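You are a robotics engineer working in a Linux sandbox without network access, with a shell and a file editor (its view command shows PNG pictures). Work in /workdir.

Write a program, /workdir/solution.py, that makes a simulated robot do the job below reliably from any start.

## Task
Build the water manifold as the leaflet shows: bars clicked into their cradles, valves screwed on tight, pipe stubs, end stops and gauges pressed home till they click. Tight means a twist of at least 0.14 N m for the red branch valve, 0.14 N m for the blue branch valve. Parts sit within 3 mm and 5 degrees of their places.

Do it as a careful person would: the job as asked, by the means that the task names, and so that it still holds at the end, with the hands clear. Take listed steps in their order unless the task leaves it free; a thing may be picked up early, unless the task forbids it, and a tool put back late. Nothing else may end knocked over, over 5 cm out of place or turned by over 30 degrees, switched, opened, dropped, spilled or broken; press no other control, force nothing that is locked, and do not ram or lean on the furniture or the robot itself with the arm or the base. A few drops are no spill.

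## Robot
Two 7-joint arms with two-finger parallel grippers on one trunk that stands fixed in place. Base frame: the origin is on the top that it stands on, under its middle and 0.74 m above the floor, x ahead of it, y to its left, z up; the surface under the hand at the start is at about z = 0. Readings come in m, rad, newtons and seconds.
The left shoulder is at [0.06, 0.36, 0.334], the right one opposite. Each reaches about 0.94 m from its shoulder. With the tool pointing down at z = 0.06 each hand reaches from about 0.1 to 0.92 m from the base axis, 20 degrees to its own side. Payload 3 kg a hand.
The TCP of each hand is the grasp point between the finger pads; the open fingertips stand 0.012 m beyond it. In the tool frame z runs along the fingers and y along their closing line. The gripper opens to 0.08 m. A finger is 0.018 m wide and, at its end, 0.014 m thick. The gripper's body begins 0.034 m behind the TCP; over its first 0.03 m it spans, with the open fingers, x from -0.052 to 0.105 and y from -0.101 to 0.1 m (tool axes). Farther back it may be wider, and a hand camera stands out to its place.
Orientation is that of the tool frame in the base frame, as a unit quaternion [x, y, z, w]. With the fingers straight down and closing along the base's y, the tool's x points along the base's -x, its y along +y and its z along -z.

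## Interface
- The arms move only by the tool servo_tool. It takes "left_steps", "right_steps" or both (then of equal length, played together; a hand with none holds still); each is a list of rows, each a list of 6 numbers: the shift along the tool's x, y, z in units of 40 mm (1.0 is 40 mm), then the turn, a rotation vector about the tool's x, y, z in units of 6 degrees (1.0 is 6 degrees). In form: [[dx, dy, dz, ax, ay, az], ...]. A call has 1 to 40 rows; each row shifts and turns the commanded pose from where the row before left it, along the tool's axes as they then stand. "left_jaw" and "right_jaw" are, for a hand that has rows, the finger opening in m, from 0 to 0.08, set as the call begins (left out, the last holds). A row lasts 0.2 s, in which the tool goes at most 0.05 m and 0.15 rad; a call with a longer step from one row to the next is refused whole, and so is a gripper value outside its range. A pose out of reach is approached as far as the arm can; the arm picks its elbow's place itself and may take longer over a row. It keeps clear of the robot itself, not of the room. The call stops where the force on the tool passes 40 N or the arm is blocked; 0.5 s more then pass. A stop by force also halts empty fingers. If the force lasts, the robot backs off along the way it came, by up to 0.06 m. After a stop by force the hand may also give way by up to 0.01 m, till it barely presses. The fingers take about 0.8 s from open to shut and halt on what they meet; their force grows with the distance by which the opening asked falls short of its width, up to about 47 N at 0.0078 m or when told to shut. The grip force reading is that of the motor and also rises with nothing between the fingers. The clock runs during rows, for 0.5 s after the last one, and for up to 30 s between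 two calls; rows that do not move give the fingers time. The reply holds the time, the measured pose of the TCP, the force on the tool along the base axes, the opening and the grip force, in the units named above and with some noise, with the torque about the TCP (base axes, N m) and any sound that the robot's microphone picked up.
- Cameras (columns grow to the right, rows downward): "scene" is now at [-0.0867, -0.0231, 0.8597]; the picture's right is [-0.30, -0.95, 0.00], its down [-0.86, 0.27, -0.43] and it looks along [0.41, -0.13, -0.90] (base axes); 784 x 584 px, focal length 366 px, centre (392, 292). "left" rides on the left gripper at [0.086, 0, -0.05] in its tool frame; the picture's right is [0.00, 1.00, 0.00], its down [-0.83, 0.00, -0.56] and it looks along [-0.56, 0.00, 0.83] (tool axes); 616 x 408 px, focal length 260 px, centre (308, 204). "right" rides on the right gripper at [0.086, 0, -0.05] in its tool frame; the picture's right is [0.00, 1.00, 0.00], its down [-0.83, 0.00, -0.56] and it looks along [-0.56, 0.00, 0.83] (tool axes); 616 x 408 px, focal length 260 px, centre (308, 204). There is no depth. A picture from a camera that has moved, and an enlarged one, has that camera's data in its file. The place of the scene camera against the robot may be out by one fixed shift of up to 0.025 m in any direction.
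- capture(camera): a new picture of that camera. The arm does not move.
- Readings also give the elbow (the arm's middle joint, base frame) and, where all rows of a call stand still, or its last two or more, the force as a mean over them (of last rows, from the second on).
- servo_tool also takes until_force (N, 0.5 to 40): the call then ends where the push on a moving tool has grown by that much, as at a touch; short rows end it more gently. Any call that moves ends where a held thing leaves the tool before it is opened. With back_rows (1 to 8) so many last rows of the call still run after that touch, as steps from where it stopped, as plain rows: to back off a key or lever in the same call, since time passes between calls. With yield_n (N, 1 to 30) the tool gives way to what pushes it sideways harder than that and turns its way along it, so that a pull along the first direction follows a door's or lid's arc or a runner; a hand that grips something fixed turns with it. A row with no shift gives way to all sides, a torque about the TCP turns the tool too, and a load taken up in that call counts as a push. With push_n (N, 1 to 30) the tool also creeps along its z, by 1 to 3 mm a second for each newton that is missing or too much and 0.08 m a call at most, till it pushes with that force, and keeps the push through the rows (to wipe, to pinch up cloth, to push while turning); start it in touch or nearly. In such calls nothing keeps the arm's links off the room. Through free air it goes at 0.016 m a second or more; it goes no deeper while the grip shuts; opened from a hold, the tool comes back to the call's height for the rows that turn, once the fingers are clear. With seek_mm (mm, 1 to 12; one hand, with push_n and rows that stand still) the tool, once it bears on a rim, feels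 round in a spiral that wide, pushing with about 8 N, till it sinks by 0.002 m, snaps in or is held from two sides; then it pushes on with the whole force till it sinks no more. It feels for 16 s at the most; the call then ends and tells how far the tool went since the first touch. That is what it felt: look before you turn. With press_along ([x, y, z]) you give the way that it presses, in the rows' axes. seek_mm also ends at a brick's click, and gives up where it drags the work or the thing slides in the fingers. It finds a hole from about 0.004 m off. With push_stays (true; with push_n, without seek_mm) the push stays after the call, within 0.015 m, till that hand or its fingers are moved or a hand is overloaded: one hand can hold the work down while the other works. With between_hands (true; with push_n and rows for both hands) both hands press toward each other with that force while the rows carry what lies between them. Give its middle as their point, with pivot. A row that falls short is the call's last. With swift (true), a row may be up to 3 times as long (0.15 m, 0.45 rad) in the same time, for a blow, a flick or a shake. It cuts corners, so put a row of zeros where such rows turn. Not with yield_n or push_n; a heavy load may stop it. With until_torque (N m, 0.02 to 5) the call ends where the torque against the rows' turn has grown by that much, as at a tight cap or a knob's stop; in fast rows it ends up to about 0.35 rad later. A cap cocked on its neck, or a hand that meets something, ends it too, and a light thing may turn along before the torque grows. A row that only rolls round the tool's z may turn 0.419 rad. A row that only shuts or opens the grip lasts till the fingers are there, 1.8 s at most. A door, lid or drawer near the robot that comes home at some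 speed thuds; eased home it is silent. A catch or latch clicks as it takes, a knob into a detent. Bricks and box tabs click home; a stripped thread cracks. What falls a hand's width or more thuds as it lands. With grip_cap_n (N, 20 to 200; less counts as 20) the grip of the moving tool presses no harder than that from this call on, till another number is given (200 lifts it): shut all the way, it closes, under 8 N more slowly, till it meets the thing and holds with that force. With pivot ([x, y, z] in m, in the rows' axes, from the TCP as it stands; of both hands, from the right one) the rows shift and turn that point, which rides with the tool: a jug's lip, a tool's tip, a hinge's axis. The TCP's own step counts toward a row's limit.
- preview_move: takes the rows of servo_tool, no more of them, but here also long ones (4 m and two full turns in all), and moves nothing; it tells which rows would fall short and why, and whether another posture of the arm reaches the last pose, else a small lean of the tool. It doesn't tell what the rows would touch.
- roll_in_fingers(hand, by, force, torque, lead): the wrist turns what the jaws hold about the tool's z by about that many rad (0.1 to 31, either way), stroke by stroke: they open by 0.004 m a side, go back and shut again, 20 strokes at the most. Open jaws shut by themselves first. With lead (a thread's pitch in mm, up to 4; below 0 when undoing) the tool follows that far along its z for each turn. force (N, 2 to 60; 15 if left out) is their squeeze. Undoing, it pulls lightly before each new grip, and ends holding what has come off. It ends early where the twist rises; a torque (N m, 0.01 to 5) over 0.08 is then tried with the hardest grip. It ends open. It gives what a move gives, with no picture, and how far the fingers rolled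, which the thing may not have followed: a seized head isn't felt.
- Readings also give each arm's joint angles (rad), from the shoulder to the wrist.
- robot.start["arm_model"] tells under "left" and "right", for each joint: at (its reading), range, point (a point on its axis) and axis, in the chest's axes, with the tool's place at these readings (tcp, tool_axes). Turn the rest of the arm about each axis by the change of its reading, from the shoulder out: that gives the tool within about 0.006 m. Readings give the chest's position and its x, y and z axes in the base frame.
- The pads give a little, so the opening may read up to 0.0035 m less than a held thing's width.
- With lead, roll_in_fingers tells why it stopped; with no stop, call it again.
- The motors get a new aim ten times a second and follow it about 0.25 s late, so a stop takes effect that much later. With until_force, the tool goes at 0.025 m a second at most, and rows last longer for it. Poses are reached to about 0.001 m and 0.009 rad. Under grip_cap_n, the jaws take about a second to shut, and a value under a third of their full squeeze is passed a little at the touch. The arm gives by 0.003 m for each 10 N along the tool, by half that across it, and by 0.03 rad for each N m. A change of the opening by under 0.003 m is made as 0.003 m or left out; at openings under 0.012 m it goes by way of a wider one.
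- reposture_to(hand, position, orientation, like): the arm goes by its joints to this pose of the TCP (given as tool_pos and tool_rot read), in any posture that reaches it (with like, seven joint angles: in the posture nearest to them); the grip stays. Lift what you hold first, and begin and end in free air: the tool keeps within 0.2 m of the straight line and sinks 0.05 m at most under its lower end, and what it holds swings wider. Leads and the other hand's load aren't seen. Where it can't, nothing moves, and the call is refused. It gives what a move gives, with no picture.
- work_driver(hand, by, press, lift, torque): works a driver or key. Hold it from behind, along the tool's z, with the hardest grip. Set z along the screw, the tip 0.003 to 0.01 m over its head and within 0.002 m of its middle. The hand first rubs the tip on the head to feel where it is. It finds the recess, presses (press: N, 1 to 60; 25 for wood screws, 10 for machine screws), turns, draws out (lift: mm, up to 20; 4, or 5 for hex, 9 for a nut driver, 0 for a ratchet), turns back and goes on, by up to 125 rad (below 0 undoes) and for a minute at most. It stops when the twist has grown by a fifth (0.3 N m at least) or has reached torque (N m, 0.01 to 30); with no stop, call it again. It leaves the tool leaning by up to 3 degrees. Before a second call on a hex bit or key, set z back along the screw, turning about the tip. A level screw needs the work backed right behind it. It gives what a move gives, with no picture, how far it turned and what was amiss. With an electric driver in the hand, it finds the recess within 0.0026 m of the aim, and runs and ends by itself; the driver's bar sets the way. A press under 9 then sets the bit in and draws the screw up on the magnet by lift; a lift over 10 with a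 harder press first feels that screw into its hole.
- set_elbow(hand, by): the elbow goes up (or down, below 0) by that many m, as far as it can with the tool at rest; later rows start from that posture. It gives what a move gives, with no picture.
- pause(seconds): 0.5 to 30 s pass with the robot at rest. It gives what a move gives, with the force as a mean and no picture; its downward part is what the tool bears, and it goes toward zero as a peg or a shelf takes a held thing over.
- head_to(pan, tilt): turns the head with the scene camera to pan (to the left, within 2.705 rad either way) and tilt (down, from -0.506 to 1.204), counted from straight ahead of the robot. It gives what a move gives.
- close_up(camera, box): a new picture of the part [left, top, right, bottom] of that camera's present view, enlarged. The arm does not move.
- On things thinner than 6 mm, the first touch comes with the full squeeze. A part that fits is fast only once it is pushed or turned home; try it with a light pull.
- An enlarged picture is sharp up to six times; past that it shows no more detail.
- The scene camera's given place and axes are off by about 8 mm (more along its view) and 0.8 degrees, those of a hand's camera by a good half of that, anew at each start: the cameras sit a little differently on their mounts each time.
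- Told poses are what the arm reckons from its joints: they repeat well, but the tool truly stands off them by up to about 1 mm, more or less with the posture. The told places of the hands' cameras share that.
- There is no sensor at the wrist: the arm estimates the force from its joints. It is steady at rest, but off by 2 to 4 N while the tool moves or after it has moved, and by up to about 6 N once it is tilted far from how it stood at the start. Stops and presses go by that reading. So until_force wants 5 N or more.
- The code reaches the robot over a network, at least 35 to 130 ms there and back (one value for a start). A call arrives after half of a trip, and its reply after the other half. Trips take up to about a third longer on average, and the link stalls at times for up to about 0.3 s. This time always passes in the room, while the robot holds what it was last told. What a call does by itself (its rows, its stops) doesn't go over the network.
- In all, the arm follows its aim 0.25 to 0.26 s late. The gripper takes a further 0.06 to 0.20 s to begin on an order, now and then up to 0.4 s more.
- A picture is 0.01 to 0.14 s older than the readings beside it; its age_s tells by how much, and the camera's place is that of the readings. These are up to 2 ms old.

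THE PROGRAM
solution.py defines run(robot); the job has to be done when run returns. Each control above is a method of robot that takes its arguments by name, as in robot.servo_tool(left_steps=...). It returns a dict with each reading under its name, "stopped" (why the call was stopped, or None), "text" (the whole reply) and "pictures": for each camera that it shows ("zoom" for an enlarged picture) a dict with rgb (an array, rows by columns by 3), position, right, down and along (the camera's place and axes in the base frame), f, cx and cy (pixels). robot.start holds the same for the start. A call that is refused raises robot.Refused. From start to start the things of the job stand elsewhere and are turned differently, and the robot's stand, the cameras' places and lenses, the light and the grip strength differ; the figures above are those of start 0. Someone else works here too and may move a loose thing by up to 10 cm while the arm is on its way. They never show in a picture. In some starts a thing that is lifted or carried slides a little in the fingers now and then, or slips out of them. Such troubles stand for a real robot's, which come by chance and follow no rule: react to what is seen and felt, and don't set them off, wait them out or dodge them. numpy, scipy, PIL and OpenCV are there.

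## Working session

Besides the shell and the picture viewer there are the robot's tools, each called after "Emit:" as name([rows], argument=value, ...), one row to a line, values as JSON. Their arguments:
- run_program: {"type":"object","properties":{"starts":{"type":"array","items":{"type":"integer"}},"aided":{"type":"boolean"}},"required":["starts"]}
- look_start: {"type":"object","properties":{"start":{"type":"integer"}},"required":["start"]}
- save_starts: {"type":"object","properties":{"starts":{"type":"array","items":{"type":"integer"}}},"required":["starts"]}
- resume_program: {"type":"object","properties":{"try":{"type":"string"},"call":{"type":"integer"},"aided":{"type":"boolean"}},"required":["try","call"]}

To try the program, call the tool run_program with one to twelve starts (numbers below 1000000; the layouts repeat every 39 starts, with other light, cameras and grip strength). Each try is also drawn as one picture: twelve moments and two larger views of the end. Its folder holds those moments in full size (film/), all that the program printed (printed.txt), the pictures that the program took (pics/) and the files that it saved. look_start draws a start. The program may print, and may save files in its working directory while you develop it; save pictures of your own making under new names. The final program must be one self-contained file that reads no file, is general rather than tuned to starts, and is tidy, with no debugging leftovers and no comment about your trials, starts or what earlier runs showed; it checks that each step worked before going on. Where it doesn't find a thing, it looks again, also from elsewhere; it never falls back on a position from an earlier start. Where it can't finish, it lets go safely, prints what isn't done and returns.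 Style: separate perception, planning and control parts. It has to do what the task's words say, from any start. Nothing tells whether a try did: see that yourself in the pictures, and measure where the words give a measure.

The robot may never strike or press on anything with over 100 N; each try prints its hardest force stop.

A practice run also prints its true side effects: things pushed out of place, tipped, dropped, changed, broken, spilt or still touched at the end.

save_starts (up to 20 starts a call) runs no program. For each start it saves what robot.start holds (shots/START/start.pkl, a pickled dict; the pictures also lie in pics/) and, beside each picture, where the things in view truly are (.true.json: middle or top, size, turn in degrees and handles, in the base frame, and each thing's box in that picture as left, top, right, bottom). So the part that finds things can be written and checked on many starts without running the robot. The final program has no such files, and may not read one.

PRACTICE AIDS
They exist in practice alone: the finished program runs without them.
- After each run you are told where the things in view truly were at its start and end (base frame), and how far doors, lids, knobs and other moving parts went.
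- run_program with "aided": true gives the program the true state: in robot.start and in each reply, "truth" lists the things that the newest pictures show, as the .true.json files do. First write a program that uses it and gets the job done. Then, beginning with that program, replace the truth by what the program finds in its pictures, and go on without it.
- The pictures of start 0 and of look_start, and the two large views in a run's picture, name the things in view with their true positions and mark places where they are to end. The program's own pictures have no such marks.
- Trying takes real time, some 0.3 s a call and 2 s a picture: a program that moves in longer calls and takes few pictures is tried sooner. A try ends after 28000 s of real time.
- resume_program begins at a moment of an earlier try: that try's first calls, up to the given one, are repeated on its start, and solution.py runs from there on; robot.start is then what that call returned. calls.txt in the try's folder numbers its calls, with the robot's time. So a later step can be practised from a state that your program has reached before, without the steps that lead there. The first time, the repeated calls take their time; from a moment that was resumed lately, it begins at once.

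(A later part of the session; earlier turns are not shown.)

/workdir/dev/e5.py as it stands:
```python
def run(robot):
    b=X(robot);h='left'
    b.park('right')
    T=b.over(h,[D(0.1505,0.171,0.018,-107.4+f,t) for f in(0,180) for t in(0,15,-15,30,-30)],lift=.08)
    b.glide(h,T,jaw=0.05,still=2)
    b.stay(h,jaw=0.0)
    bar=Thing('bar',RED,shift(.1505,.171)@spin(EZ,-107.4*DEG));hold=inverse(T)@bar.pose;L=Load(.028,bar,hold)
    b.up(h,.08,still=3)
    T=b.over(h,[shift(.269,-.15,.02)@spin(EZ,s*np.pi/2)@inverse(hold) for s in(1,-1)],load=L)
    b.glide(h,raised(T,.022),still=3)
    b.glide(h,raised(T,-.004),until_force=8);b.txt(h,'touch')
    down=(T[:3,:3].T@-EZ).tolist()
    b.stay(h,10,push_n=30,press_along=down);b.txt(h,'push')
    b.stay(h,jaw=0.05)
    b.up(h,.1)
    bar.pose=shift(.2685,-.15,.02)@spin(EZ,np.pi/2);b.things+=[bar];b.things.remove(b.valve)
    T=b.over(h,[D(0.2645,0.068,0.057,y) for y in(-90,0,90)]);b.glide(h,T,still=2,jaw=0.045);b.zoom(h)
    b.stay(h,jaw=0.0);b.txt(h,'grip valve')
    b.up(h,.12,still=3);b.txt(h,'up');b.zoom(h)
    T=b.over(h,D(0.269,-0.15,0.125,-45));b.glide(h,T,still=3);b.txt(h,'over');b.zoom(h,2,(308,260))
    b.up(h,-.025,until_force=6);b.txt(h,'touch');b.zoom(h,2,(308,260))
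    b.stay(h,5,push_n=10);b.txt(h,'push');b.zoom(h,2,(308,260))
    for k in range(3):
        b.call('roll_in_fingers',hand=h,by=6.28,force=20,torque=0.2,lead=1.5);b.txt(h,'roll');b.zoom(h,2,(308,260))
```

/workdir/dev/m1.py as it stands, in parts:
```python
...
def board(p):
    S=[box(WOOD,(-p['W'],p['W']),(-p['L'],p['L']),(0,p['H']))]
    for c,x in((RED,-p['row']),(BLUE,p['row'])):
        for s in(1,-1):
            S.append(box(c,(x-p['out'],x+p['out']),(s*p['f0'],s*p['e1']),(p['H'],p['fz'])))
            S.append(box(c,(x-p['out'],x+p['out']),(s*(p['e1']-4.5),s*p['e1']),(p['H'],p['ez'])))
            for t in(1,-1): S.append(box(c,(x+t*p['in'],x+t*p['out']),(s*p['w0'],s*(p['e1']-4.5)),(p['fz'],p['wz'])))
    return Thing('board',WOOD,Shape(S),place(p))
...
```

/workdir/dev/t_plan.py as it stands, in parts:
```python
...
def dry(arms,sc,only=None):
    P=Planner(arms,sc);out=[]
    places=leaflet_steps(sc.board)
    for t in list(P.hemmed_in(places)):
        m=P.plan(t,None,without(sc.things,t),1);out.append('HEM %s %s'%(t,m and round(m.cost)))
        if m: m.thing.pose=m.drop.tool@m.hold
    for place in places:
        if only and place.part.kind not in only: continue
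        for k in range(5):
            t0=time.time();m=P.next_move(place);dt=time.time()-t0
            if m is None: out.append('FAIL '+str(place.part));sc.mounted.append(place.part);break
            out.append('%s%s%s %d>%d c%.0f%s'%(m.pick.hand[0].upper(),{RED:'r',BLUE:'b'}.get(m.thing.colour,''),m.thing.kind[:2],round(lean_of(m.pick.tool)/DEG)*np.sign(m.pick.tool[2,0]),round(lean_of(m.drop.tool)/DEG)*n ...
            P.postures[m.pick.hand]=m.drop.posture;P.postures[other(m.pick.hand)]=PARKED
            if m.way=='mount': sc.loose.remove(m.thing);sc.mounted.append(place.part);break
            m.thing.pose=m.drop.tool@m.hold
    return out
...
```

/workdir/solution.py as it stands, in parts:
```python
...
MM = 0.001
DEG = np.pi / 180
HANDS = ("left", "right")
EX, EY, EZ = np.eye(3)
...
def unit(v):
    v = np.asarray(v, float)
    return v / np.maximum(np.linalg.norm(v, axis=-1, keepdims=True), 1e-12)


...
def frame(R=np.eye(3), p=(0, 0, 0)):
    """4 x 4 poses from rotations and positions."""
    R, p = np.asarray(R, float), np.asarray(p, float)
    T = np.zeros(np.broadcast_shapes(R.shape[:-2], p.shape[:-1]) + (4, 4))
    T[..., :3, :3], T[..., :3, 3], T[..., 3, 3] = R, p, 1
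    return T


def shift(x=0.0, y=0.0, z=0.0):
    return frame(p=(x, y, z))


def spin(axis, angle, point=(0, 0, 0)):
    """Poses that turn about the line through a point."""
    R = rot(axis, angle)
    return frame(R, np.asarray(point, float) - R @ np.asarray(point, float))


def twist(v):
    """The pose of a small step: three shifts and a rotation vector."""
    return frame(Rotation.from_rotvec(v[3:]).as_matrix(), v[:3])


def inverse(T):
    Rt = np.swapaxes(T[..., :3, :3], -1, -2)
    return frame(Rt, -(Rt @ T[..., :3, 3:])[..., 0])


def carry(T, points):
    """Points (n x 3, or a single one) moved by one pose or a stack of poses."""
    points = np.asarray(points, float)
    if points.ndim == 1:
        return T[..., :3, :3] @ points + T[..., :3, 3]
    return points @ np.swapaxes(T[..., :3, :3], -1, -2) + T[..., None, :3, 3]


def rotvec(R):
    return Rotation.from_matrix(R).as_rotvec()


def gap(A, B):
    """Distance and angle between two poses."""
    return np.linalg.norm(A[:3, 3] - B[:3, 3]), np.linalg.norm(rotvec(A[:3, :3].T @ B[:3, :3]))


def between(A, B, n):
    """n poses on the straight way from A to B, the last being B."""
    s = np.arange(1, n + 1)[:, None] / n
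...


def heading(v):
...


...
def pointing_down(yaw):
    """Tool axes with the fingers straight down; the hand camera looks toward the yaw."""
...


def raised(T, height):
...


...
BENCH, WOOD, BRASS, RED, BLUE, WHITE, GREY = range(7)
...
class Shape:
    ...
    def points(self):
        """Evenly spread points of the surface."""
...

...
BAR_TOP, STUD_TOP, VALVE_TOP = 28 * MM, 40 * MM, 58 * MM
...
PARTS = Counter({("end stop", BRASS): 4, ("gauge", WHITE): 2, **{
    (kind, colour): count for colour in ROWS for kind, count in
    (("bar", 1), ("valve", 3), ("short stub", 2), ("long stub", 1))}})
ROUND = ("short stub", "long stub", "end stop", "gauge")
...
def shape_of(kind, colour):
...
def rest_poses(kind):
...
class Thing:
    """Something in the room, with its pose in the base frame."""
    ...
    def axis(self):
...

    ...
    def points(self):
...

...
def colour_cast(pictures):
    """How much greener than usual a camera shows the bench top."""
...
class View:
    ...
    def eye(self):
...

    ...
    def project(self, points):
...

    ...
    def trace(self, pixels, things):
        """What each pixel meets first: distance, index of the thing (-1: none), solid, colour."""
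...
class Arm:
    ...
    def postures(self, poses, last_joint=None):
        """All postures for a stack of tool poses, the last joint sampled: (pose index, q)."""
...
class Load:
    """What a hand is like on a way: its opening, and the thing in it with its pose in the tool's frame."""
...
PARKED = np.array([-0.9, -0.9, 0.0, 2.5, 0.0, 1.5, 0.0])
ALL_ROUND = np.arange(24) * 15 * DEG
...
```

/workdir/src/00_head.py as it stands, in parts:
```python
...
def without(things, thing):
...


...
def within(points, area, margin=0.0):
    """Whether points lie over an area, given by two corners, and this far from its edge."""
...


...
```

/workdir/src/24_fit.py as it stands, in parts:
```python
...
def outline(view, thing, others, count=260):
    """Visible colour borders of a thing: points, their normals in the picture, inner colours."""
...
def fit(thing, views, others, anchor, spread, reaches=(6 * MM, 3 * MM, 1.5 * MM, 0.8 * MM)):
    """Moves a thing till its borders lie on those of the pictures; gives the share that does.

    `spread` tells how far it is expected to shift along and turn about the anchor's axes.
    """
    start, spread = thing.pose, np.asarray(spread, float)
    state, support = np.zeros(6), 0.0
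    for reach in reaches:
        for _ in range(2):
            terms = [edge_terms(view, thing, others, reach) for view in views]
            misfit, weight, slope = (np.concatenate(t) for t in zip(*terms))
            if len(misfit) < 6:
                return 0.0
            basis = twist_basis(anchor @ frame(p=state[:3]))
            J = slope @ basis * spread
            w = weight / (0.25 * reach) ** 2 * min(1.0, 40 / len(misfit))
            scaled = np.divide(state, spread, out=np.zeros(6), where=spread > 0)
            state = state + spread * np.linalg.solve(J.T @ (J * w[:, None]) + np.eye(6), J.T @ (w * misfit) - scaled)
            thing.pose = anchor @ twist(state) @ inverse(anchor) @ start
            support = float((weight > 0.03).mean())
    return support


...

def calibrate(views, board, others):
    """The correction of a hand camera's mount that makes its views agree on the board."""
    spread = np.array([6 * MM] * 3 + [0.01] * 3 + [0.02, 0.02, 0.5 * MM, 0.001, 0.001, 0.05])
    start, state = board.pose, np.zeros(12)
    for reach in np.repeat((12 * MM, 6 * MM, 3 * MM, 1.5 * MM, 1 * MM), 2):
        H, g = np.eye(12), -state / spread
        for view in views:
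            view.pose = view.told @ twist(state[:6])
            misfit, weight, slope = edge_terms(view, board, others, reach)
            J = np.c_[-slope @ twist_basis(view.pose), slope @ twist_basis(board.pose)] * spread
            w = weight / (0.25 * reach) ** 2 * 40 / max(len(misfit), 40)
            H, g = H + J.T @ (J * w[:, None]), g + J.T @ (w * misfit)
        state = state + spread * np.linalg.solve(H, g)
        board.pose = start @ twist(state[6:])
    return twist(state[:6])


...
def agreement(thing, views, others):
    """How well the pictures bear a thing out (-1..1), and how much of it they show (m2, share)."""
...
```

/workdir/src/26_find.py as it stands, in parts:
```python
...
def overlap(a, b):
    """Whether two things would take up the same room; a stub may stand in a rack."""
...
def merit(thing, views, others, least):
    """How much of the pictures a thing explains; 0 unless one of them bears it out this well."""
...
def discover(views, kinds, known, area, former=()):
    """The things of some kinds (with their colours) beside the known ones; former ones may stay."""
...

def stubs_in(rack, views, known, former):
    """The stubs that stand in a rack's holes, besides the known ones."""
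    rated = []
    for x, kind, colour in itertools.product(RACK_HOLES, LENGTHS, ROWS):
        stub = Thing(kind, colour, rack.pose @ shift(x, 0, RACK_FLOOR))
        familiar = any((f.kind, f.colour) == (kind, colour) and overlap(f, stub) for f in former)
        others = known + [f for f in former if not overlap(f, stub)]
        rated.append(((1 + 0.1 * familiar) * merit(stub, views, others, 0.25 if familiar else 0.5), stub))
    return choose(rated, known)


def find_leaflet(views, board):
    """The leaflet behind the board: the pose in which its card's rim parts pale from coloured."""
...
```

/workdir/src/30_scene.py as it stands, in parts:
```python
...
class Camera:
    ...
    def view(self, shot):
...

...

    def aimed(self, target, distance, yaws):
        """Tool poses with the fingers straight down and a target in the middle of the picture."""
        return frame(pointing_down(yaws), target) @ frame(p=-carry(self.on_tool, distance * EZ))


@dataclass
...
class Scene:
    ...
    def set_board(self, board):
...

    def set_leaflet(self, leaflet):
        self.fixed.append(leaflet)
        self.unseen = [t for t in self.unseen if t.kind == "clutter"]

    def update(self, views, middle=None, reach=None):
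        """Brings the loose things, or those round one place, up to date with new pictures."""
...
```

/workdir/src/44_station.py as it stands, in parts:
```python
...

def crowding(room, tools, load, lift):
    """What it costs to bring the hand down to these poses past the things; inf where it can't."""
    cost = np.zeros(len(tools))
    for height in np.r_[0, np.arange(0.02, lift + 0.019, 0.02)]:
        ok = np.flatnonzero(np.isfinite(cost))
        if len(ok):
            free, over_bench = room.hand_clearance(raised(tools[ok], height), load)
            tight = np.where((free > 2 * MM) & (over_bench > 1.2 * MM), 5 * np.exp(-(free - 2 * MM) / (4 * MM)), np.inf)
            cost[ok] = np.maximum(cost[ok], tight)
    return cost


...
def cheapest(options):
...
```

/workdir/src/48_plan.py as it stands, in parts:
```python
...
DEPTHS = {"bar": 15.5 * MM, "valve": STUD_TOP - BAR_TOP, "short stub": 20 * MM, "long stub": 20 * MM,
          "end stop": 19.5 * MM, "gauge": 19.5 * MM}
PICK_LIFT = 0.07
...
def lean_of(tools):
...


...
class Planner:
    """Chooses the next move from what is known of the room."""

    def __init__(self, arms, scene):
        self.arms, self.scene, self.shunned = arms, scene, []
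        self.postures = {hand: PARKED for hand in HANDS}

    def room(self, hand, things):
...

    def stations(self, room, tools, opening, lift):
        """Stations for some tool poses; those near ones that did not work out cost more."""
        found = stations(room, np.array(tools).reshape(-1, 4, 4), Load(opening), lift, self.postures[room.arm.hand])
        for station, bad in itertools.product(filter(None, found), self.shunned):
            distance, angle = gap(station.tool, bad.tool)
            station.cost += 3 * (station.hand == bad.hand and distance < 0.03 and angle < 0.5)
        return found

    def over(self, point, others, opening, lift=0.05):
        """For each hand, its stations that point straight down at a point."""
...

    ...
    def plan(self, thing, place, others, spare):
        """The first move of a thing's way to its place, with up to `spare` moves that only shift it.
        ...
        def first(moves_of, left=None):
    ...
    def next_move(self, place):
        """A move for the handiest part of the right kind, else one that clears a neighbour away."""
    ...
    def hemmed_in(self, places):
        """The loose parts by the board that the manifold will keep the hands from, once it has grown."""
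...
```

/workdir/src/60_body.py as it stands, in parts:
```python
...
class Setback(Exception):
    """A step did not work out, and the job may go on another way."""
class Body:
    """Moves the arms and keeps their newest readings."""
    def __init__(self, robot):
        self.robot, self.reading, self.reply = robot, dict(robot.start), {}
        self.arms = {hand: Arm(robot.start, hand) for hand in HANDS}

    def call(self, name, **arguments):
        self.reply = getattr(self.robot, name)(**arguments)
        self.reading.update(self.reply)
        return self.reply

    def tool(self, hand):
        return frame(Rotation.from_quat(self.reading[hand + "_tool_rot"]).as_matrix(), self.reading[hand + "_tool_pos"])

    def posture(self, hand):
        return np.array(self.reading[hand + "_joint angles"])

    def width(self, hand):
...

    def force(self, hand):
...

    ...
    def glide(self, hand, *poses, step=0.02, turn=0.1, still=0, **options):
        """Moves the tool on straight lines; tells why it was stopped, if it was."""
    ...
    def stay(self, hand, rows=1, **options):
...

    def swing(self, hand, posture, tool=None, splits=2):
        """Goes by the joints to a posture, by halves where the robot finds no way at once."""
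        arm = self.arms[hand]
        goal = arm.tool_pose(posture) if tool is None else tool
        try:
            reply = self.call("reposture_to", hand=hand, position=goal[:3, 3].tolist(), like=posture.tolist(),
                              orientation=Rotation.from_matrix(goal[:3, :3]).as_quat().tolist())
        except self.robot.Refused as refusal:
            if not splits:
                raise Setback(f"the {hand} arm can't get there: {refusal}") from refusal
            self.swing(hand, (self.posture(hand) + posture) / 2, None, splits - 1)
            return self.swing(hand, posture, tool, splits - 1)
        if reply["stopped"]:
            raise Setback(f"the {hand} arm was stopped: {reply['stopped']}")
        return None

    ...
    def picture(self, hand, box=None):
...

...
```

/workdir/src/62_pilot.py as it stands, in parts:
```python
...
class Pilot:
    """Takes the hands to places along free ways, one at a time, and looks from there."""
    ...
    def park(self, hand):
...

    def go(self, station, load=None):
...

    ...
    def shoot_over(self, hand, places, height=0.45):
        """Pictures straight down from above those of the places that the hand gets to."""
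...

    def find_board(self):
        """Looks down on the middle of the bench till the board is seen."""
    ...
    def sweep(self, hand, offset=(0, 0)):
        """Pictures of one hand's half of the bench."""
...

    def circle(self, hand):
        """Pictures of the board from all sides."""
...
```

```bash
cd /workdir && python3 - <<'E'
def sub(p,a,b,n=1):
    s=open(p).read();assert a in s,(p,a);open(p,'w').write(s.replace(a,b,n))
# --- fit: nuisance swell, held fit
p='src/24_fit.py'
sub(p,'''    start, spread = thing.pose, np.asarray(spread, float)
    state, support = np.zeros(6), 0.0
''','''    start, spread = thing.pose, np.r_[spread, 0.4 * MM]  # the last unknown lets all borders swell alike
    state, support = np.zeros(7), 0.0
''')
sub(p,'''            J = slope @ basis * spread
''','''            J = np.c_[slope @ basis, np.ones(len(misfit))] * spread
''')
sub(p,'''            scaled = np.divide(state, spread, out=np.zeros(6), where=spread > 0)
            state = state + spread * np.linalg.solve(J.T @ (J * w[:, None]) + np.eye(6), J.T @ (w * misfit) - scaled)
            thing.pose = anchor @ twist(state) @ inverse(anchor) @ start
''','''            scaled = np.divide(state, spread, out=np.zeros(7), where=spread > 0)
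            state += spread * np.linalg.solve(J.T @ (J * w[:, None]) + np.eye(7), J.T @ (w * (misfit - state[6])) - scaled)
            thing.pose = anchor @ twist(state[:6]) @ inverse(anchor) @ start
''')
sub(p,'''def calibrate(views''','''def fit_in_hand(thing, tool, views, others):
    """Fits a held thing, which may have slid or turned between the pads; gives the share of borders found."""
    closing = tool[:3, 1]
    along = unit(np.cross(np.cross(closing, thing.axis if abs(thing.axis @ closing) < 0.7 else tool[:3, 2]), closing))
    anchor = frame(np.c_[np.cross(closing, along), closing, along], tool[:3, 3])
    roll = {"valve": 0.1, "bar": 0.01}.get(thing.kind, 0)
    slipped = Thing(thing.kind, thing.colour, thing.pose)
    firm = fit(thing, views, others, anchor, (2 * MM, 1 * MM, 0.2 * MM, 0.002, 0.004, roll))
    loose = fit(slipped, views, others, anchor, (4 * MM, 1 * MM, 5 * MM, 0.01, 0.15, roll), np.array([12, 8, 5, 3, 1.5, 0.8]) * MM)
    if loose > firm + 0.05:
        thing.pose = slipped.pose
    return max(firm, loose)


def calibrate(views''')
# --- stubs keep their identity
p='src/26_find.py'
sub(p,'''        familiar = any((f.kind, f.colour) == (kind, colour) and overlap(f, stub) for f in former)
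        others = known + [f for f in former if not overlap(f, stub)]
        rated.append(((1 + 0.1 * familiar) * merit(stub, views, others, 0.25 if familiar else 0.5), stub))
''','''        same = next((f for f in former if (f.kind, f.colour) == (kind, colour) and overlap(f, stub)), None)
        others = known + [f for f in former if not overlap(f, stub)]
        if same:
            same.pose = stub.pose
        rated.append((1.1 * merit(same, views, others, 0.25), same) if same else (merit(stub, views, others, 0.5), stub))
''')
p='src/30_scene.py'
s=open(p).read();a=s.index('    def set_leaflet')
s=s[:a]+'''    def update(self, views, middle=None, reach=None, held=()):
        """Brings the loose things, or those round one place, up to date with new pictures."""
        def known():
            return self.things + list(held)
        area = self.bench if middle is None else np.clip(middle[:2] + np.array([[-reach], [reach]]), *self.bench)
        former = [t for t in self.loose if within(t.middle, area) and agreement(t, views, known())[2] > 0.4]
        self.loose = [t for t in self.loose if t not in former]
        racks, stubs = [t for t in former if t.kind == "rack"], [t for t in former if t.racked]
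        margin = np.clip(area + [[-0.12], [0.12]], *self.bench)
        self.loose += discover(views, [("rack", WOOD)], known() + stubs, margin, racks)
        for rack in [t for t in self.loose if t.kind == "rack"]:
            self.loose += stubs_in(rack, views, known(), stubs)
        self.loose += discover(views, list(PARTS), known(), margin, [t for t in former if t not in racks + stubs])

    def has(self, part):
        return any((t.kind, t.colour) == (part.kind, part.colour) for t in self.loose)

    def missing(self):
        return PARTS - Counter((t.kind, t.colour) for t in self.things)
'''
s=s.replace('''
    def aimed(self, target, distance, yaws):
        """Tool poses with the fingers straight down and a target in the middle of the picture."""
        return frame(pointing_down(yaws), target) @ frame(p=-carry(self.on_tool, distance * EZ))
''','')
open(p,'w').write(s)
# --- body
p='src/60_body.py'
sub(p,'''        self.robot, self.reading, self.reply = robot, dict(robot.start), {}
''','''        self.robot, self.reading, self.reply, self.sounds = robot, dict(robot.start), {}, ""
''')
sub(p,'''        self.reading.update(self.reply)
        return self.reply
''','''        self.reading.update(self.reply)
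        self.sounds += str(self.reply.get("heard", ""))
        return self.reply

    def heard(self, sound):
        """Whether a sound has come since it was last asked for."""
        came, self.sounds = sound in self.sounds, self.sounds.replace(sound, "")
        return came
''')
sub(p,'''    def swing(self''','''    def settle(self, hand, goal):
        """Takes out what the tool still stands off a pose."""
        for _ in range(3):
            distance, angle = gap(self.tool(hand), goal)
            if (distance < 0.3 * MM and angle < 0.003) or self.glide(hand, goal, step=0.005, still=2):
                break

    def nudge(self, hand, offset):
        """Shifts the commanded pose by an offset in the base frame, and waits for the force to settle."""
        return self.glide(hand, shift(*offset) @ self.tool(hand), step=3 * MM, still=3)

    def set_jaws(self, hand, opening):
        if abs(self.width(hand) - opening) > 3 * MM:
            self.stay(hand, jaw=opening)

    def swing(self''')
# --- pilot
p='src/62_pilot.py'
s=open(p).read()
s+='''
    def survey(self):
        """Finds the board, learns how the cameras sit, and finds all that is on the bench."""
        scene, wide = self.scene, []
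        scene.set_board(self.find_board())
        for hand, camera in self.cameras.items():
            far, near = self.sweep(hand), self.circle(hand)
            if far + near:
                camera.cast = colour_cast([shot.picture for shot in far + near])
                views = [camera.view(shot) for shot in far + near]
                camera.mount = calibrate(views, scene.board, [])
                wide += views[:len(far)]
        leaflet = find_leaflet(wide, scene.board)
        scene.fixed += [leaflet] if leaflet else []
        scene.update(wide)
        scene.unseen = [] if leaflet else scene.unseen[1:]

    def look(self, hand, close=False):
        """What a hand's camera shows now; `close` adds an enlarged view of what is before the fingers."""
        self.body.rest()
        pictures = [self.body.picture(hand)]
        if close:
            h, w = pictures[0]["rgb"].shape[:2]
            pictures.append(self.body.picture(hand, (0.25 * w, 0.35 * h, 0.75 * w, 0.85 * h)))
        return [self.cameras[hand].view(self.shot(hand, picture)) for picture in pictures]

    def look_over(self, place):
        """Looks down on the things round a place."""
        for hand in sorted(HANDS, key=lambda h: abs(np.linalg.norm(self.body.arms[h].foot - place) - 0.4)):
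            self.body.set_jaws(hand, 0.08)
            for offset in ((0, 0), (0.08, 0), (0.16, 0), (-0.1, 0)):
                for shot in self.shoot_over(hand, [place[:2] + offset], 0.38):
                    return self.scene.update([self.cameras[hand].view(shot)], place, 0.22)
        return None

    def look_everywhere(self, offset):
        for hand, camera in self.cameras.items():
            self.body.set_jaws(hand, 0.08)
        self.scene.update([camera.view(shot) for hand, camera in self.cameras.items() for shot in self.sweep(hand, offset)])
'''
open(p,'w').write(s)
E
cat > src/70_skills.py <<'E'


# ======================================================================================
# Control: handling the parts
# ======================================================================================

THREAD_TURNS, THREAD_PITCH = 3, 1.5 * MM
TWIST = 0.35  # N m, well over what counts as tight
GIVE = np.array([0.12, 0.12, 0.3]) * MM  # how far the arm yields for each newton


class Fitter:
    """Takes parts, sets them down, puts them on, presses them home and screws them tight."""

    def __init__(self, pilot, planner):
        self.pilot, self.planner = pilot, planner
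        self.body, self.scene = pilot.body, pilot.scene
        self.move = self.hold = None  # the move whose part is in a hand, and how it sits there

    # --- Taking and leaving -----------------------------------------------------------

    def approach(self, move):
        """Goes over a part and looks; gives the tool pose to take it in, or None if things have changed."""
        hand, thing, planned = move.hand, move.thing, move.thing.pose
        self.body.set_jaws(hand, move.grasp.opening)
        self.pilot.go(move.pick)
        self.scene.update(self.pilot.look(hand), thing.middle, 0.1)
        tool = thing.pose @ inverse(planned) @ move.grasp.tool
        distance, angle = gap(tool, move.grasp.tool)
        if thing in self.scene.loose and distance < 8 * MM and angle < 10 * DEG and np.isfinite(
                crowding(self.pilot.room(hand), tool[None], Load(move.grasp.opening), PICK_LIFT, 1 * MM)[0]):
            return tool
        return None

    def lower(self, hand, tool, force=9):
        """Brings the tool gently to a pose; gives how far above it a touch stopped it."""
        stopped = self.body.glide(hand, tool, until_force=force)
        if stopped and self.body.tool(hand)[2, 3] - tool[2, 3] > 2 * MM:
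            before = self.body.force(hand)[2]
            self.body.stay(hand, 2)
            if max(before, self.body.force(hand)[2]) < 3:
                stopped = self.body.glide(hand, tool, until_force=force)
        return max(self.body.tool(hand)[2, 3] - tool[2, 3], 0.0) if stopped else 0.0

    def lift(self, hand, height):
        return self.body.glide(hand, raised(self.body.tool(hand), height), step=0.012)

    def take(self, move, tool):
        body, hand = self.body, move.hand
        body.glide(hand, raised(tool, PICK_LIFT), still=1)
        if self.lower(hand, raised(tool, 1 * MM)) > 2 * MM:
            raise Setback(f"something is in the way to the {move.thing}")
        body.settle(hand, tool)
        body.stay(hand, jaw=0.0)
        if abs(body.width(hand) + 1 * MM - move.grasp.width) > 4.5 * MM:
            body.stay(hand, jaw=move.grasp.opening)
            raise Setback(f"the fingers missed the {move.thing}")
        self.scene.loose.remove(move.thing)
        self.move, self.hold = move, inverse(tool) @ move.thing.pose
        if move.way != "slide":
            self.lift(hand, PICK_LIFT)
        self.check_grip()

    def check_grip(self):
        if self.body.width(self.move.hand) < self.move.grasp.width - 9 * MM:
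            raise Setback(f"the {self.move.thing} slipped out of the fingers")

    def held(self):
        return Thing(self.move.thing.kind, self.move.thing.colour, self.body.tool(self.move.hand) @ self.hold)

    def bring(self, station):
        self.pilot.go(station, Load(self.body.width(station.hand), self.move.thing, self.hold))
        self.check_grip()

    def study_hold(self):
        """Sees how the part sits in the fingers; gives the views."""
        hand = self.move.hand
        views = self.pilot.look(hand, close=True)
        self.check_grip()
        part = self.held()
        if fit_in_hand(part, self.body.tool(hand), views, self.scene.things) > 0.2:
            self.hold = inverse(self.body.tool(hand)) @ part.pose
        return views

    def release(self, lift):
        """Opens the fingers and raises the hand; gives the pose that the part was left in."""
        move, pose = self.move, self.held().pose
        self.body.stay(move.hand, jaw=move.grasp.opening)
        self.move = None
        self.lift(move.hand, lift)
        return pose

    def set_down(self, station, target):
        """Leaves the held part in a pose on the bench."""
        move, hand = self.move, self.move.hand
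        self.bring(station)
        self.scene.update(self.study_hold(), target[:3, 3], 0.1, [self.held()])
        floor = carry(target, move.thing.shape.corners)[:, 2].min()
        for tool in [*between(station.tool, target @ inverse(self.hold), 3)[::-1], station.tool]:
            tool = raised(tool, floor - 0.5 * MM - carry(tool @ self.hold, move.thing.shape.corners)[:, 2].min())
            fall = 1 * MM - carry(tool, Load(move.grasp.opening).shape.corners)[:, 2].min()
            if fall <= 0:
                break
        tool = raised(tool, max(fall, 0))
        self.body.glide(hand, raised(tool, station.lift), still=1)
        zero = self.body.force(hand)
        if self.lower(hand, tool) > 10 * MM and not (move.thing.racked and self.seek(hand, tool) < 10 * MM):
            raise Setback(f"something is where the {move.thing} was to go")
        self.bear(hand, zero, 1)
        self.leave(station.lift)

    def leave(self, lift):
        """Lets go of a part on the bench, and looks how it came to rest."""
        thing, hand = self.move.thing, self.move.hand
        thing.pose = at_rest(thing.kind, self.release(lift), self.scene.board)
        self.scene.loose.append(thing)
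        self.scene.update(self.pilot.look(hand), thing.middle, 0.1)

    def slide(self, move):
        stopped = self.body.glide(move.hand, raised(move.target @ inverse(self.hold), 0.5 * MM), step=0.008, turn=0.05,
                                  until_force=20)
        self.leave(move.drop.lift)
        if stopped:
            raise Setback(f"the {move.thing} would not slide")

    # --- Putting on -------------------------------------------------------------------

    def aim(self, place):
        """Looks at the held part and at what it goes on; gives the tool pose that has the part home."""
        views, nominal = self.study_hold(), place.base.part if place.base else self.scene.board
        base = Thing(nominal.kind, nominal.colour, nominal.pose)
        turn = 0.0 if base.kind in ROUND else 0.1 if base.kind == "valve" else 0.004
        others = without(self.scene.things, nominal) + [self.held()]
        if fit(base, views, others, frame(p=base.middle), (1.5 * MM, 1.5 * MM, 0, 0, 0, turn)) < 0.15:
            raise Setback(f"the {nominal} is not where it was put")
        moved = base.pose @ inverse(nominal.pose) if base.kind != "valve" else frame(p=base.pose[:3, 3] - nominal.pose[:3, 3])
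        return moved @ self.move.target @ inverse(self.hold)

    def seek(self, hand, home):
        """Feels round for the hole; gives how far above home the tool then is."""
        tool = self.body.tool(hand)
        self.body.stay(hand, 3, push_n=10, seek_mm=5, press_along=(-tool[2, :3]).tolist())
        return self.body.tool(hand)[2, 3] - home[2, 3]

    def put_on(self, place):
        """Brings the held part down into its place; gives the force reading that means no touch."""
        body, hand, kind = self.body, self.move.hand, place.part.kind
        depth, rests = DEPTHS[kind], THREAD_TURNS * THREAD_PITCH if kind == "valve" else 1 * MM
        sunk = 4 * MM if kind == "bar" else (depth + rests) / 2
        self.bring(self.move.drop)
        for _ in range(3):
            for height in (18 * MM, 5 * MM):
                home = self.aim(place)
                if gap(home, self.move.drop.tool)[1] > 20 * DEG:
                    raise Setback(f"the {place.part} has turned in the fingers")
                body.glide(hand, raised(home, depth + height), step=0.008, still=2, until_force=12)
            body.settle(hand, raised(home, depth + 5 * MM))
            body.stay(hand, 2)
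            zero = body.force(hand)
            body.heard("snap")
            if self.lower(hand, raised(home, rests - 3 * MM)) + rests - 3 * MM < sunk or self.seek(hand, home) < sunk:
                self.check_grip()
                return zero
            self.lift(hand, depth + 0.015 - body.tool(hand)[2, 3] + home[2, 3])
        raise Setback(f"the {place.part} does not go in")

    def bear(self, hand, zero, wanted):
        """Makes the hand press down with a force, giving way sideways, unless a click comes first."""
        for _ in range(5):
            excess = self.body.force(hand) - zero - wanted * EZ
            if abs(excess[2]) < 2 and np.linalg.norm(excess[:2]) < 5:
                break
            if self.body.nudge(hand, GIVE * excess) or (wanted > 5 and "snap" in self.body.sounds):
                break

    def press(self, hand, zero, most):
        """Presses down harder and harder till it clicks, and tells whether it did."""
        for wanted in np.linspace(12, most, 6):
            if "snap" not in self.body.sounds:
                self.bear(hand, zero, wanted - max(zero[2], 0))
        return self.body.heard("snap")

    def mount(self, place):
        """Puts the held part on; one that clicks is then done."""
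        hand, lift = self.move.hand, self.move.drop.lift
        zero = self.put_on(place)
        if place.part.kind == "valve":
            self.bear(hand, zero, 6)
        else:
            place.done = self.press(hand, zero, 34)
        self.bear(hand, zero, 1)
        self.scene.mounted.append(place.part)
        self.release(lift)

    # --- Making fast ------------------------------------------------------------------

    def go_over(self, point, opening):
        """Takes the handiest hand over a point on the manifold, fingers down; gives its station."""
        found = self.planner.over(point, self.scene.things, opening)
        options = found["left"] + found["right"]
        for option in options:
            option.cost += 0.3 * option.posture[6] ** 2
        station = cheapest(options)
        if station is None:
            raise Setback("no hand gets over the manifold")
        self.planner.shunned.append(station)
        self.body.set_jaws(station.hand, opening)
        self.pilot.go(station)
        self.planner.shunned.pop()
        return station

    def press_home(self, part):
        """Presses on a mounted part with the shut fingers, and tells whether it clicked."""
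        top = carry(part.pose, part.shape.corners[:, 2].max() * EZ) + 12 * MM * EZ
        station = self.go_over(top + 4 * MM * EZ, 0.0)
        hand = station.hand
        self.body.stay(hand, 2)
        zero = self.body.force(hand)
        self.body.heard("snap")
        short = self.lower(hand, raised(station.tool, -8 * MM))
        clicked = 0 < short < 12 * MM and self.press(hand, zero, 37)
        if 0 < short < 12 * MM and not clicked:
            self.body.nudge(hand, -3 * MM * EZ)
            clicked = self.body.heard("snap")
        self.lift(hand, 0.06)
        return clicked

    def study_valve(self, hand, valve):
        """A valve on its stud, as a hand above it sees it."""
        views, rated = self.pilot.look(hand, close=True), []
        others = without(self.scene.things, valve)
        for yaw, turns in itertools.product(ALL_ROUND[::3], (0, THREAD_TURNS)):
            seen = Thing(valve.kind, valve.colour, valve.pose @ shift(z=turns * THREAD_PITCH) @ spin(EZ, yaw))
            fit(seen, views[1:], others, seen.pose, (0.7 * MM, 0.7 * MM, 2 * MM, 0, 0, 0.3))
            rated.append((agreement(seen, views[1:], others)[0], seen))
        return max(rated, key=lambda r: r[0])

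    def screw(self, place):
        """Turns a valve down its thread till the twist rises."""
        body, valve = self.body, place.part
        grip = carry(valve.pose, (VALVE_TOP + THREAD_TURNS * THREAD_PITCH) * EZ)
        station = self.go_over(grip, 0.04)
        hand = station.hand
        score, seen = self.study_valve(hand, valve)
        if score < 0.4:
            raise Setback(f"the {valve} is not on its stud")
        tool = frame(station.tool[:3, :3], (*seen.pose[:2, 3], grip[2]))
        if self.lower(hand, tool) > 2 * MM:
            raise Setback(f"something is in the way to the {valve}")
        body.settle(hand, tool)
        whole, rolled = 2 * np.pi * THREAD_TURNS, 0.0
        for _ in range(8):
            reply = body.call("roll_in_fingers", hand=hand, by=max(whole - rolled, 0) + 1.5, force=60, torque=TWIST,
                              lead=THREAD_PITCH / MM)
            rolled += reply["fingers rolled"]
            if "twist" in str(reply["stopped"]) and rolled > whole - 0.4:
                place.done = True
                break
            if rolled > whole + 2 * np.pi:
                break
        body.set_jaws(hand, 0.04)
        self.lift(hand, 0.05)
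        self.study_valve(hand, valve)
E
cat > src/80_job.py <<'E'


# ======================================================================================
# The job
# ======================================================================================

class Job:
    """Works through the leaflet, and deals with what goes wrong on the way."""

    def __init__(self, robot):
        self.body = Body(robot)
        self.pilot = Pilot(self.body)
        self.scene = self.pilot.scene
        self.planner = Planner(self.body.arms, self.scene, self.body.posture)
        self.fitter = Fitter(self.pilot, self.planner)
        self.places = []

    def carry_out(self, move, place=None):
        """Makes a move, unless the look before it shows that it has to be planned anew."""
        fitter = self.fitter
        try:
            tool = fitter.approach(move)
            if tool is None:
                if move.thing not in self.scene.loose and self.scene.missing():
                    self.pilot.look_over(move.thing.middle)
                return
            fitter.take(move, tool)
            if move.way == "mount":
                fitter.mount(place)
            elif move.way == "slide":
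                fitter.slide(move)
            else:
                fitter.set_down(move.drop, move.target)
        except Setback as setback:
            self.planner.shunned.append(move.drop if fitter.move else move.pick)
            self.recover(move.hand, setback)

    def recover(self, hand, setback):
        """Puts back what a hand still holds, gets it clear, and looks how things stand."""
        fitter, where = self.fitter, self.body.tool(hand)[:3, 3]
        if where[2] < 0.25:
            fitter.lift(hand, 0.04)
        if fitter.move and self.body.width(hand) > 5 * MM:
            where = fitter.move.thing.middle
            try:
                fitter.set_down(fitter.move.pick, fitter.move.thing.pose)
            except Setback:
                self.let_go()
        fitter.move = None
        self.pilot.look_over(where)

    def let_go(self):
        """Lowers a held part onto whatever is under it, and opens the fingers."""
        fitter = self.fitter
        if fitter.move:
            hand = fitter.move.hand
            tool = self.body.tool(hand)
            if self.body.width(hand) > 5 * MM:
                fitter.lower(hand, raised(tool, -fitter.held().points[:, 2].min()))
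            fitter.release(0.08)

    def fetch(self, place):
        """Gets a part to its place."""
        offsets = iter([(0, 0), (0.06, 0.06), (-0.04, -0.06)])
        for _ in range(14):
            if place.part in self.scene.mounted:
                return
            move = self.planner.next_move(place)
            if move:
                self.carry_out(move, place)
            elif (offset := next(offsets, None)) is not None:
                self.pilot.look_everywhere(offset)
            else:
                return

    def fasten(self, place):
        """Makes a mounted part fast."""
        for _ in range(3):
            if place.done or place.part not in self.scene.mounted:
                return
            try:
                if place.part.kind == "valve":
                    self.fitter.screw(place)
                else:
                    place.done = self.fitter.press_home(place.part)
            except Setback as setback:
                self.recover(min(HANDS, key=lambda h: self.body.tool(h)[2, 3]), setback)

    def work(self):
        self.pilot.survey()
        self.places = leaflet_steps(self.scene.board)
        for thing in list(self.planner.hemmed_in(self.places)):
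            move = thing in self.scene.loose and self.planner.plan(thing, None, without(self.scene.things, thing), 1)
            if move:
                self.carry_out(move)
        for place in self.places:
            if place.base is None or place.base.done:
                self.fetch(place)
                self.fasten(place)

    def finish(self):
        """Gets the hands clear, and tells what is left undone."""
        self.let_go()
        for hand in HANDS:
            try:
                self.pilot.park(hand)
            except Setback:
                self.fitter.lift(hand, 0.1)
        undone = [str(place.part) for place in self.places if not place.done]
        print("Not done: " + ", ".join(undone) if undone or not self.places else "The manifold is built.")


def run(robot):
    job = Job(robot)
    try:
        job.work()
    except (Setback, robot.Refused) as trouble:
        print(f"The work had to stop: {trouble}")
    job.finish()
E
python3 - <<'E'
def sub(p,a,b,n=1):
    s=open(p).read();assert a in s,(p,a);open(p,'w').write(s.replace(a,b,n))
p='/workdir/src/48_plan.py'
sub(p,'''    def __init__(self, arms, scene):
        self.arms, self.scene, self.shunned = arms, scene, []
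        self.postures = {hand: PARKED for hand in HANDS}
''','''    def __init__(self, arms, scene, posture_of):
        self.arms, self.scene, self.posture_of, self.shunned = arms, scene, posture_of, []
''')
sub(p,"self.postures[room.arm.hand]","self.posture_of(room.arm.hand)")
sub('/workdir/dev/t_plan.py',"P=Planner(arms,sc);out=[]","post={h:PARKED for h in HANDS};P=Planner(arms,sc,post.get);P.postures=post;out=[]")
p='/workdir/src/44_station.py'
sub(p,"def crowding(room, tools, load, lift):","def crowding(room, tools, load, lift, least=2 * MM):")
sub(p,"(free > 2 * MM) &","(free > least) &")
p='/workdir/src/26_find.py'
sub(p,'''def stubs_in(''','''def at_rest(kind, pose, board):
    """The pose in which a thing comes to rest on the bench or the board, let go just above it."""
    def tilt(rest):
        up = rest.pose[2, :3]
        return np.arccos(np.clip(up @ pose[2, :3], -1, 1)) if kind not in ROUND else abs(np.arccos(up[2]) - np.arccos(pose[2, 2].clip(-1, 1)))
    shape, rest = shape_of(kind, RED), min(rest_poses(kind), key=tilt)
    middle = carry(pose, shape.middle)
    along = np.argmin(np.abs(rest.pose[2, :3])) if abs(rest.pose[2, 2]) > 0.9 else 2
    yaw = heading(pose[:3, along]) - heading(rest.pose[:3, along])
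    on_board = board.shape.distance(carry(inverse(board.pose), [(*middle[:2], BOARD_TOP / 2)]))[0] < 0
    return shift(*middle[:2], BOARD_TOP * on_board) @ spin(EZ, yaw) @ rest.pose


def stubs_in(''')
E
cat > dev/trace.py <<'E'


# ---------------- development tracing ----------------
import time,pickle,traceback,os
_L=open('log.txt','w');_J={}
def _log(*a):
    t=_J['job'].body.reading['t'] if _J else 0
    print('%6.1f #%d'%(t,_J.get('n',0)),*a,file=_L,flush=True)
def _mm(v): return np.round(np.asarray(v)*1000,1).tolist()
def _dg(v): return np.round(np.asarray(v)/DEG,1).tolist()
def _d(A,B):
    D=inverse(A)@B;return _mm(D[:3,3]),_dg(rotvec(D[:3,:3]))
def _wrap(cls,name,before=None,after=None):
    old=getattr(cls,name)
    def new(self,*a,**k):
        c=before(self,*a,**k) if before else None
        r=old(self,*a,**k)
        if after: after(self,c,r,*a,**k)
        return r
    setattr(cls,name,new)
def _wire(v,things,name):
    im=np.ascontiguousarray(v.rgb[...,::-1])
    for t in things:
        P,n,i=outline(v,t,things,count=500)
        for u in v.project(P).round().astype(int): im[u[1],u[0]]=(0,255,0)
    cv2.imwrite('o%04d_%s.jpg'%(_J['n'],name),im)
class _R:
    def __init__(s,r): s.r=r;s.start=r.start;s.Refused=r.Refused
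    def __getattr__(s,n):
        f=getattr(s.r,n)
        def g(**k):
            _J['n']=_J.get('n',0)+1
            try: r=f(**k)
            except s.r.Refused as e: _log('REFUSED',n,e);raise
            if n=='roll_in_fingers' or r.get('heard') or r.get('stopped'):
                h=k.get('hand') or ('left' if 'left_steps' in k else 'right')
                st=str(r.get('stopped'));st=st.replace('the force on the tool changed by as much as was asked','touch').split(';')[0][-70:]
                _log('   ',n[:5],st,'heard',r.get('heard'),'pos',_mm(r.get(h+'_tool_pos',0)),'F',r.get(h+'_force'),'w',r.get(h+'_gripper_width'),*(('rolled',r.get('fingers rolled'),r.get('strokes'),'M',r.get(h+'_moment')) if n[0:2]=='ro' else ()))
            return r
        return g
def _scene(j): return [(t.kind,t.colour,t.pose) for t in j.scene.things]
_wrap(Pilot,'survey',None,lambda s,c,r:(_log('survey',len(s.scene.loose),'missing',dict(s.scene.missing()),'board',_mm(s.scene.board.pose[:3,3]),[_d(np.eye(4),c.mount) for c in s.cameras.values()]),pickle.dump(_scene(s),open('scene.pkl','wb'))))
_wrap(Pilot,'look_over',lambda s,p:_log('LOOK_OVER',_mm(p)))
_wrap(Pilot,'look_everywhere',lambda s,p:_log('LOOK_EVERYWHERE',dict(s.scene.missing())))
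_wrap(Planner,'next_move',lambda s,p:time.process_time(),lambda s,c,m,p:(_log('PLAN',p.part,'%.0fs'%(time.process_time()-c),*((m.hand,m.way,m.thing,_mm(m.thing.middle),'w',_mm(m.grasp.width),'lean',_dg([lean_of(m.pick.tool),lean_of(m.drop.tool)]),'to',_mm(m.drop.tool[:3,3]),'cost %.1f'%m.cost) if m else ('NONE',))),pickle.dump(_scene(s),open('scene_last.pkl','wb'))))
def _upd(s,c,r,views,*a):
    new=[t for t in s.loose if t not in c];gone=[t for t in c if t not in s.loose]
    if a and (new or gone):
        _log('  update new',[(str(t),_mm(t.middle),round(t.axis[2],1)) for t in new],'gone',[(str(t),_mm(t.middle)) for t in gone]);_wire(views[0],s.things,'upd')
_wrap(Scene,'update',lambda s,*a:list(s.loose),_upd)
_wrap(Fitter,'approach',None,lambda s,c,r,m:_log('  approach',None if r is None else _d(m.grasp.tool,r)))
_wrap(Fitter,'take',None,lambda s,c,r,m,t:_log('  took w',s.body.width(m.hand),s.body.reading[m.hand+'_gripper_force']))
_fih=fit_in_hand
def fit_in_hand(thing,tool,views,others):
    p=thing.pose;r=_fih(thing,tool,views,others);D=inverse(tool)@thing.pose@inverse(p)@tool
    _log('  hold %.2f'%r,_mm(D[:3,3]),_dg(rotvec(D[:3,:3])));_J['views']=views;_wire(views[-1],[thing]+others,'hold');return r
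def _aim(s,c,r,p):
    _J['home']=r;part=r@s.hold;_log('  aim part-nominal',_mm(part[:3,3]-p.part.pose[:3,3]),'tool',_mm(r[:3,3]))
_wrap(Fitter,'aim',None,_aim)
_wrap(Fitter,'seek',None,lambda s,c,r,h,home:_log('  SEEK left',_mm(r),_mm(s.body.tool(h)[:3,3]-home[:3,3])))
_wrap(Fitter,'press',None,lambda s,c,r,h,z,m:_log('  press',r,'F',(s.body.force(h)-z).round(0).tolist(),'zero',z.round(0).tolist()))
def _rel(s,lift):
    if s.move.way=='mount' and 'home' in _J: _log('  release at home+',_mm(s.body.tool(s.move.hand)[:3,3]-_J['home'][:3,3]),_d(_J['home'],s.body.tool(s.move.hand))[1])
_wrap(Fitter,'release',_rel)
_wrap(Fitter,'press_home',lambda s,p:_log('PRESS_HOME',p))
_wrap(Fitter,'study_valve',None,lambda s,c,r,h,v:_log('  valve %.2f'%r[0],*_d(v.pose,r[1].pose)))
_wrap(Job,'recover',lambda s,h,e:_log('SETBACK',h,e))
def run(robot):
    t0=time.time();job=_J['job']=Job(_R(robot))
    try: job.work()
    except Exception as e: _log('CRASH',traceback.format_exc());print('CRASH',repr(e))
    job.finish();_log('END',[str(p.part) for p in job.places if not p.done],'real',round(time.time()-t0),'cpu',round(time.process_time()))
E
cat > dev/mkt.sh <<'E'
#!/bin/bash
# traced build; optional extra file
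cd /workdir; cat src/*.py dev/trace.py $1 > solution.py; python3 -m pyflakes solution.py 2>/dev/null | head; python3 -c "import ast;ast.parse(open('solution.py').read())"
E
cat > dev/lim.py <<'E'
_ls=leaflet_steps
def leaflet_steps(b): return [p for p in _ls(b) if p.part.kind=='bar' or (p.part.colour in(BLUE,WHITE,BRASS) and p.part.pose[0,3]>b.pose[0,3] and p.part.pose[1,3]<b.pose[1,3]+.04)]
E
bash dev/mkt.sh dev/lim.py
```

```text
(no output)
```

Emit:
run_program(starts=[12,14])

```text
start 12: the program ran to its end; ended at 1160 s after 761 calls; force stops 0; side effects: none; picture: runs/026_start12/film.png
truly, at the start (base frame, m): hot manifold bar middle [0.177, 0.087, 0.02], turned -82.0 degrees; red branch valve middle [0.295, 0.034, 0.014], turned 75.0 degrees; long red pipe stub middle [0.394, 0.22, 0.055], turned -78.0 degrees; pressure gauge middle [0.473, -0.036, 0.02], turned 57.0 degrees; red branch valve middle [0.293, 0.132, 0.029], turned -55.0 degrees; short red pipe stub middle [0.406, 0.162, 0.04], turned -78.0 degrees; end stop middle [0.528, 0.163, 0.013], turned -57.0 degrees; red branch valve middle [0.569, 0.279, 0.014], turned 116.0 degrees; short red pipe stub middle [0.419, 0.103, 0.04], turned -78.0 degrees; end stop middle [0.593, 0.167, 0.013], turned -124.0 degrees; blue branch valve middle [0.444, -0.278, 0.014], turned -18.0 degrees; short blue pipe stub middle [0.359, -0.381, 0.04], turned -74.0 degrees; end stop middle [0.468, -0.384, 0.013], turned -88.0 degrees; blue branch valve middle [0.553, -0.395, 0.014], turned 132.0 degrees; short blue pipe stub middle [0.375, -0.438, 0.04], turned -74.0 degrees; end stop middle [0.461, -0.502, 0.013], turned -97.0 degrees
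truly, at the end (base frame, m): hot manifold bar middle [0.285, -0.144, 0.05], turned -97.0 degrees; red branch valve middle [0.295, 0.034, 0.014], turned 75.0 degrees; long red pipe stub middle [0.394, 0.22, 0.055], turned -78.0 degrees; pressure gauge middle [0.362, -0.23, 0.186], turned 26.0 degrees; red branch valve middle [0.293, 0.132, 0.029], turned -55.0 degrees; short red pipe stub middle [0.406, 0.162, 0.04], turned -78.0 degrees; end stop middle [0.528, 0.163, 0.013], turned -57.0 degrees; red branch valve middle [0.569, 0.279, 0.014], turned 116.0 degrees; short red pipe stub middle [0.419, 0.103, 0.04], turned -78.0 degrees; end stop middle [0.593, 0.167, 0.013], turned -124.0 degrees; cold manifold bar middle [0.362, -0.15, 0.04], turned -90.0 degrees; blue branch valve middle [0.358, -0.23, 0.077], turned -95.0 degrees; short blue pipe stub middle [0.362, -0.15, 0.121], turned -119.0 degrees; end stop middle [0.362, -0.15, 0.149], turned 62.0 degrees; blue branch valve middle [0.358, -0.15, 0.077], turned -90.0 degrees; short blue pipe stub middle [0.375, -0.438, 0.04], turned -74.0 degrees
Not done: red bar

start 14: the program ran to its end; ended at 958 s after 554 calls; force stops 0; side effects: none; picture: runs/026_start14/film.png
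truly, at the start (base frame, m): hot manifold bar middle [0.169, 0.142, 0.02], turned -59.0 degrees; red branch valve middle [0.481, -0.13, 0.014], turned -162.0 degrees; long red pipe stub middle [0.414, 0.223, 0.055], turned -103.0 degrees; pressure gauge middle [0.208, -0.021, 0.02], turned -160.0 degrees; red branch valve middle [0.309, 0.108, 0.029], turned -102.0 degrees; short red pipe stub middle [0.401, 0.164, 0.04], turned -103.0 degrees; end stop middle [0.482, 0.154, 0.013], turned -96.0 degrees; red branch valve middle [0.438, 0.33, 0.014], turned -178.0 degrees; short red pipe stub middle [0.387, 0.106, 0.04], turned -103.0 degrees; end stop middle [0.58, 0.231, 0.013], turned -75.0 degrees; cold manifold bar middle [0.182, -0.507, 0.014], turned 73.0 degrees; blue branch valve middle [0.497, -0.314, 0.014], turned -93.0 degrees; short blue pipe stub middle [0.355, -0.37, 0.04], turned -80.0 degrees; end stop middle [0.443, -0.272, 0.013], turned -95.0 degrees; blue branch valve middle [0.278, -0.61, 0.014], turned -84.0 degrees; short blue pipe stub middle [0.365, -0.429, 0.04], turned -80.0 degrees
truly, at the end (base frame, m): hot manifold bar middle [0.268, -0.15, 0.04], turned 90.0 degrees; red branch valve middle [0.481, -0.13, 0.014], turned -162.0 degrees; long red pipe stub middle [0.414, 0.223, 0.055], turned -103.0 degrees; pressure gauge middle [0.362, -0.23, 0.186], turned -144.0 degrees; red branch valve middle [0.309, 0.108, 0.029], turned -102.0 degrees; short red pipe stub middle [0.401, 0.164, 0.04], turned -103.0 degrees; end stop middle [0.482, 0.154, 0.013], turned -96.0 degrees; red branch valve middle [0.438, 0.33, 0.014], turned -178.0 degrees; short red pipe stub middle [0.387, 0.106, 0.04], turned -103.0 degrees; end stop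 middle [0.58, 0.231, 0.013], turned -75.0 degrees; cold manifold bar middle [0.362, -0.15, 0.04], turned 90.0 degrees; blue branch valve middle [0.358, -0.23, 0.077], turned -89.0 degrees; short blue pipe stub middle [0.362, -0.15, 0.121], turned -99.0 degrees; end stop middle [0.362, -0.15, 0.149], turned -49.0 degrees; blue branch valve middle [0.358, -0.15, 0.077], turned -89.0 degrees; short blue pipe stub middle [0.365, -0.429, 0.04], turned -80.0 degrees
The manifold is built.
```

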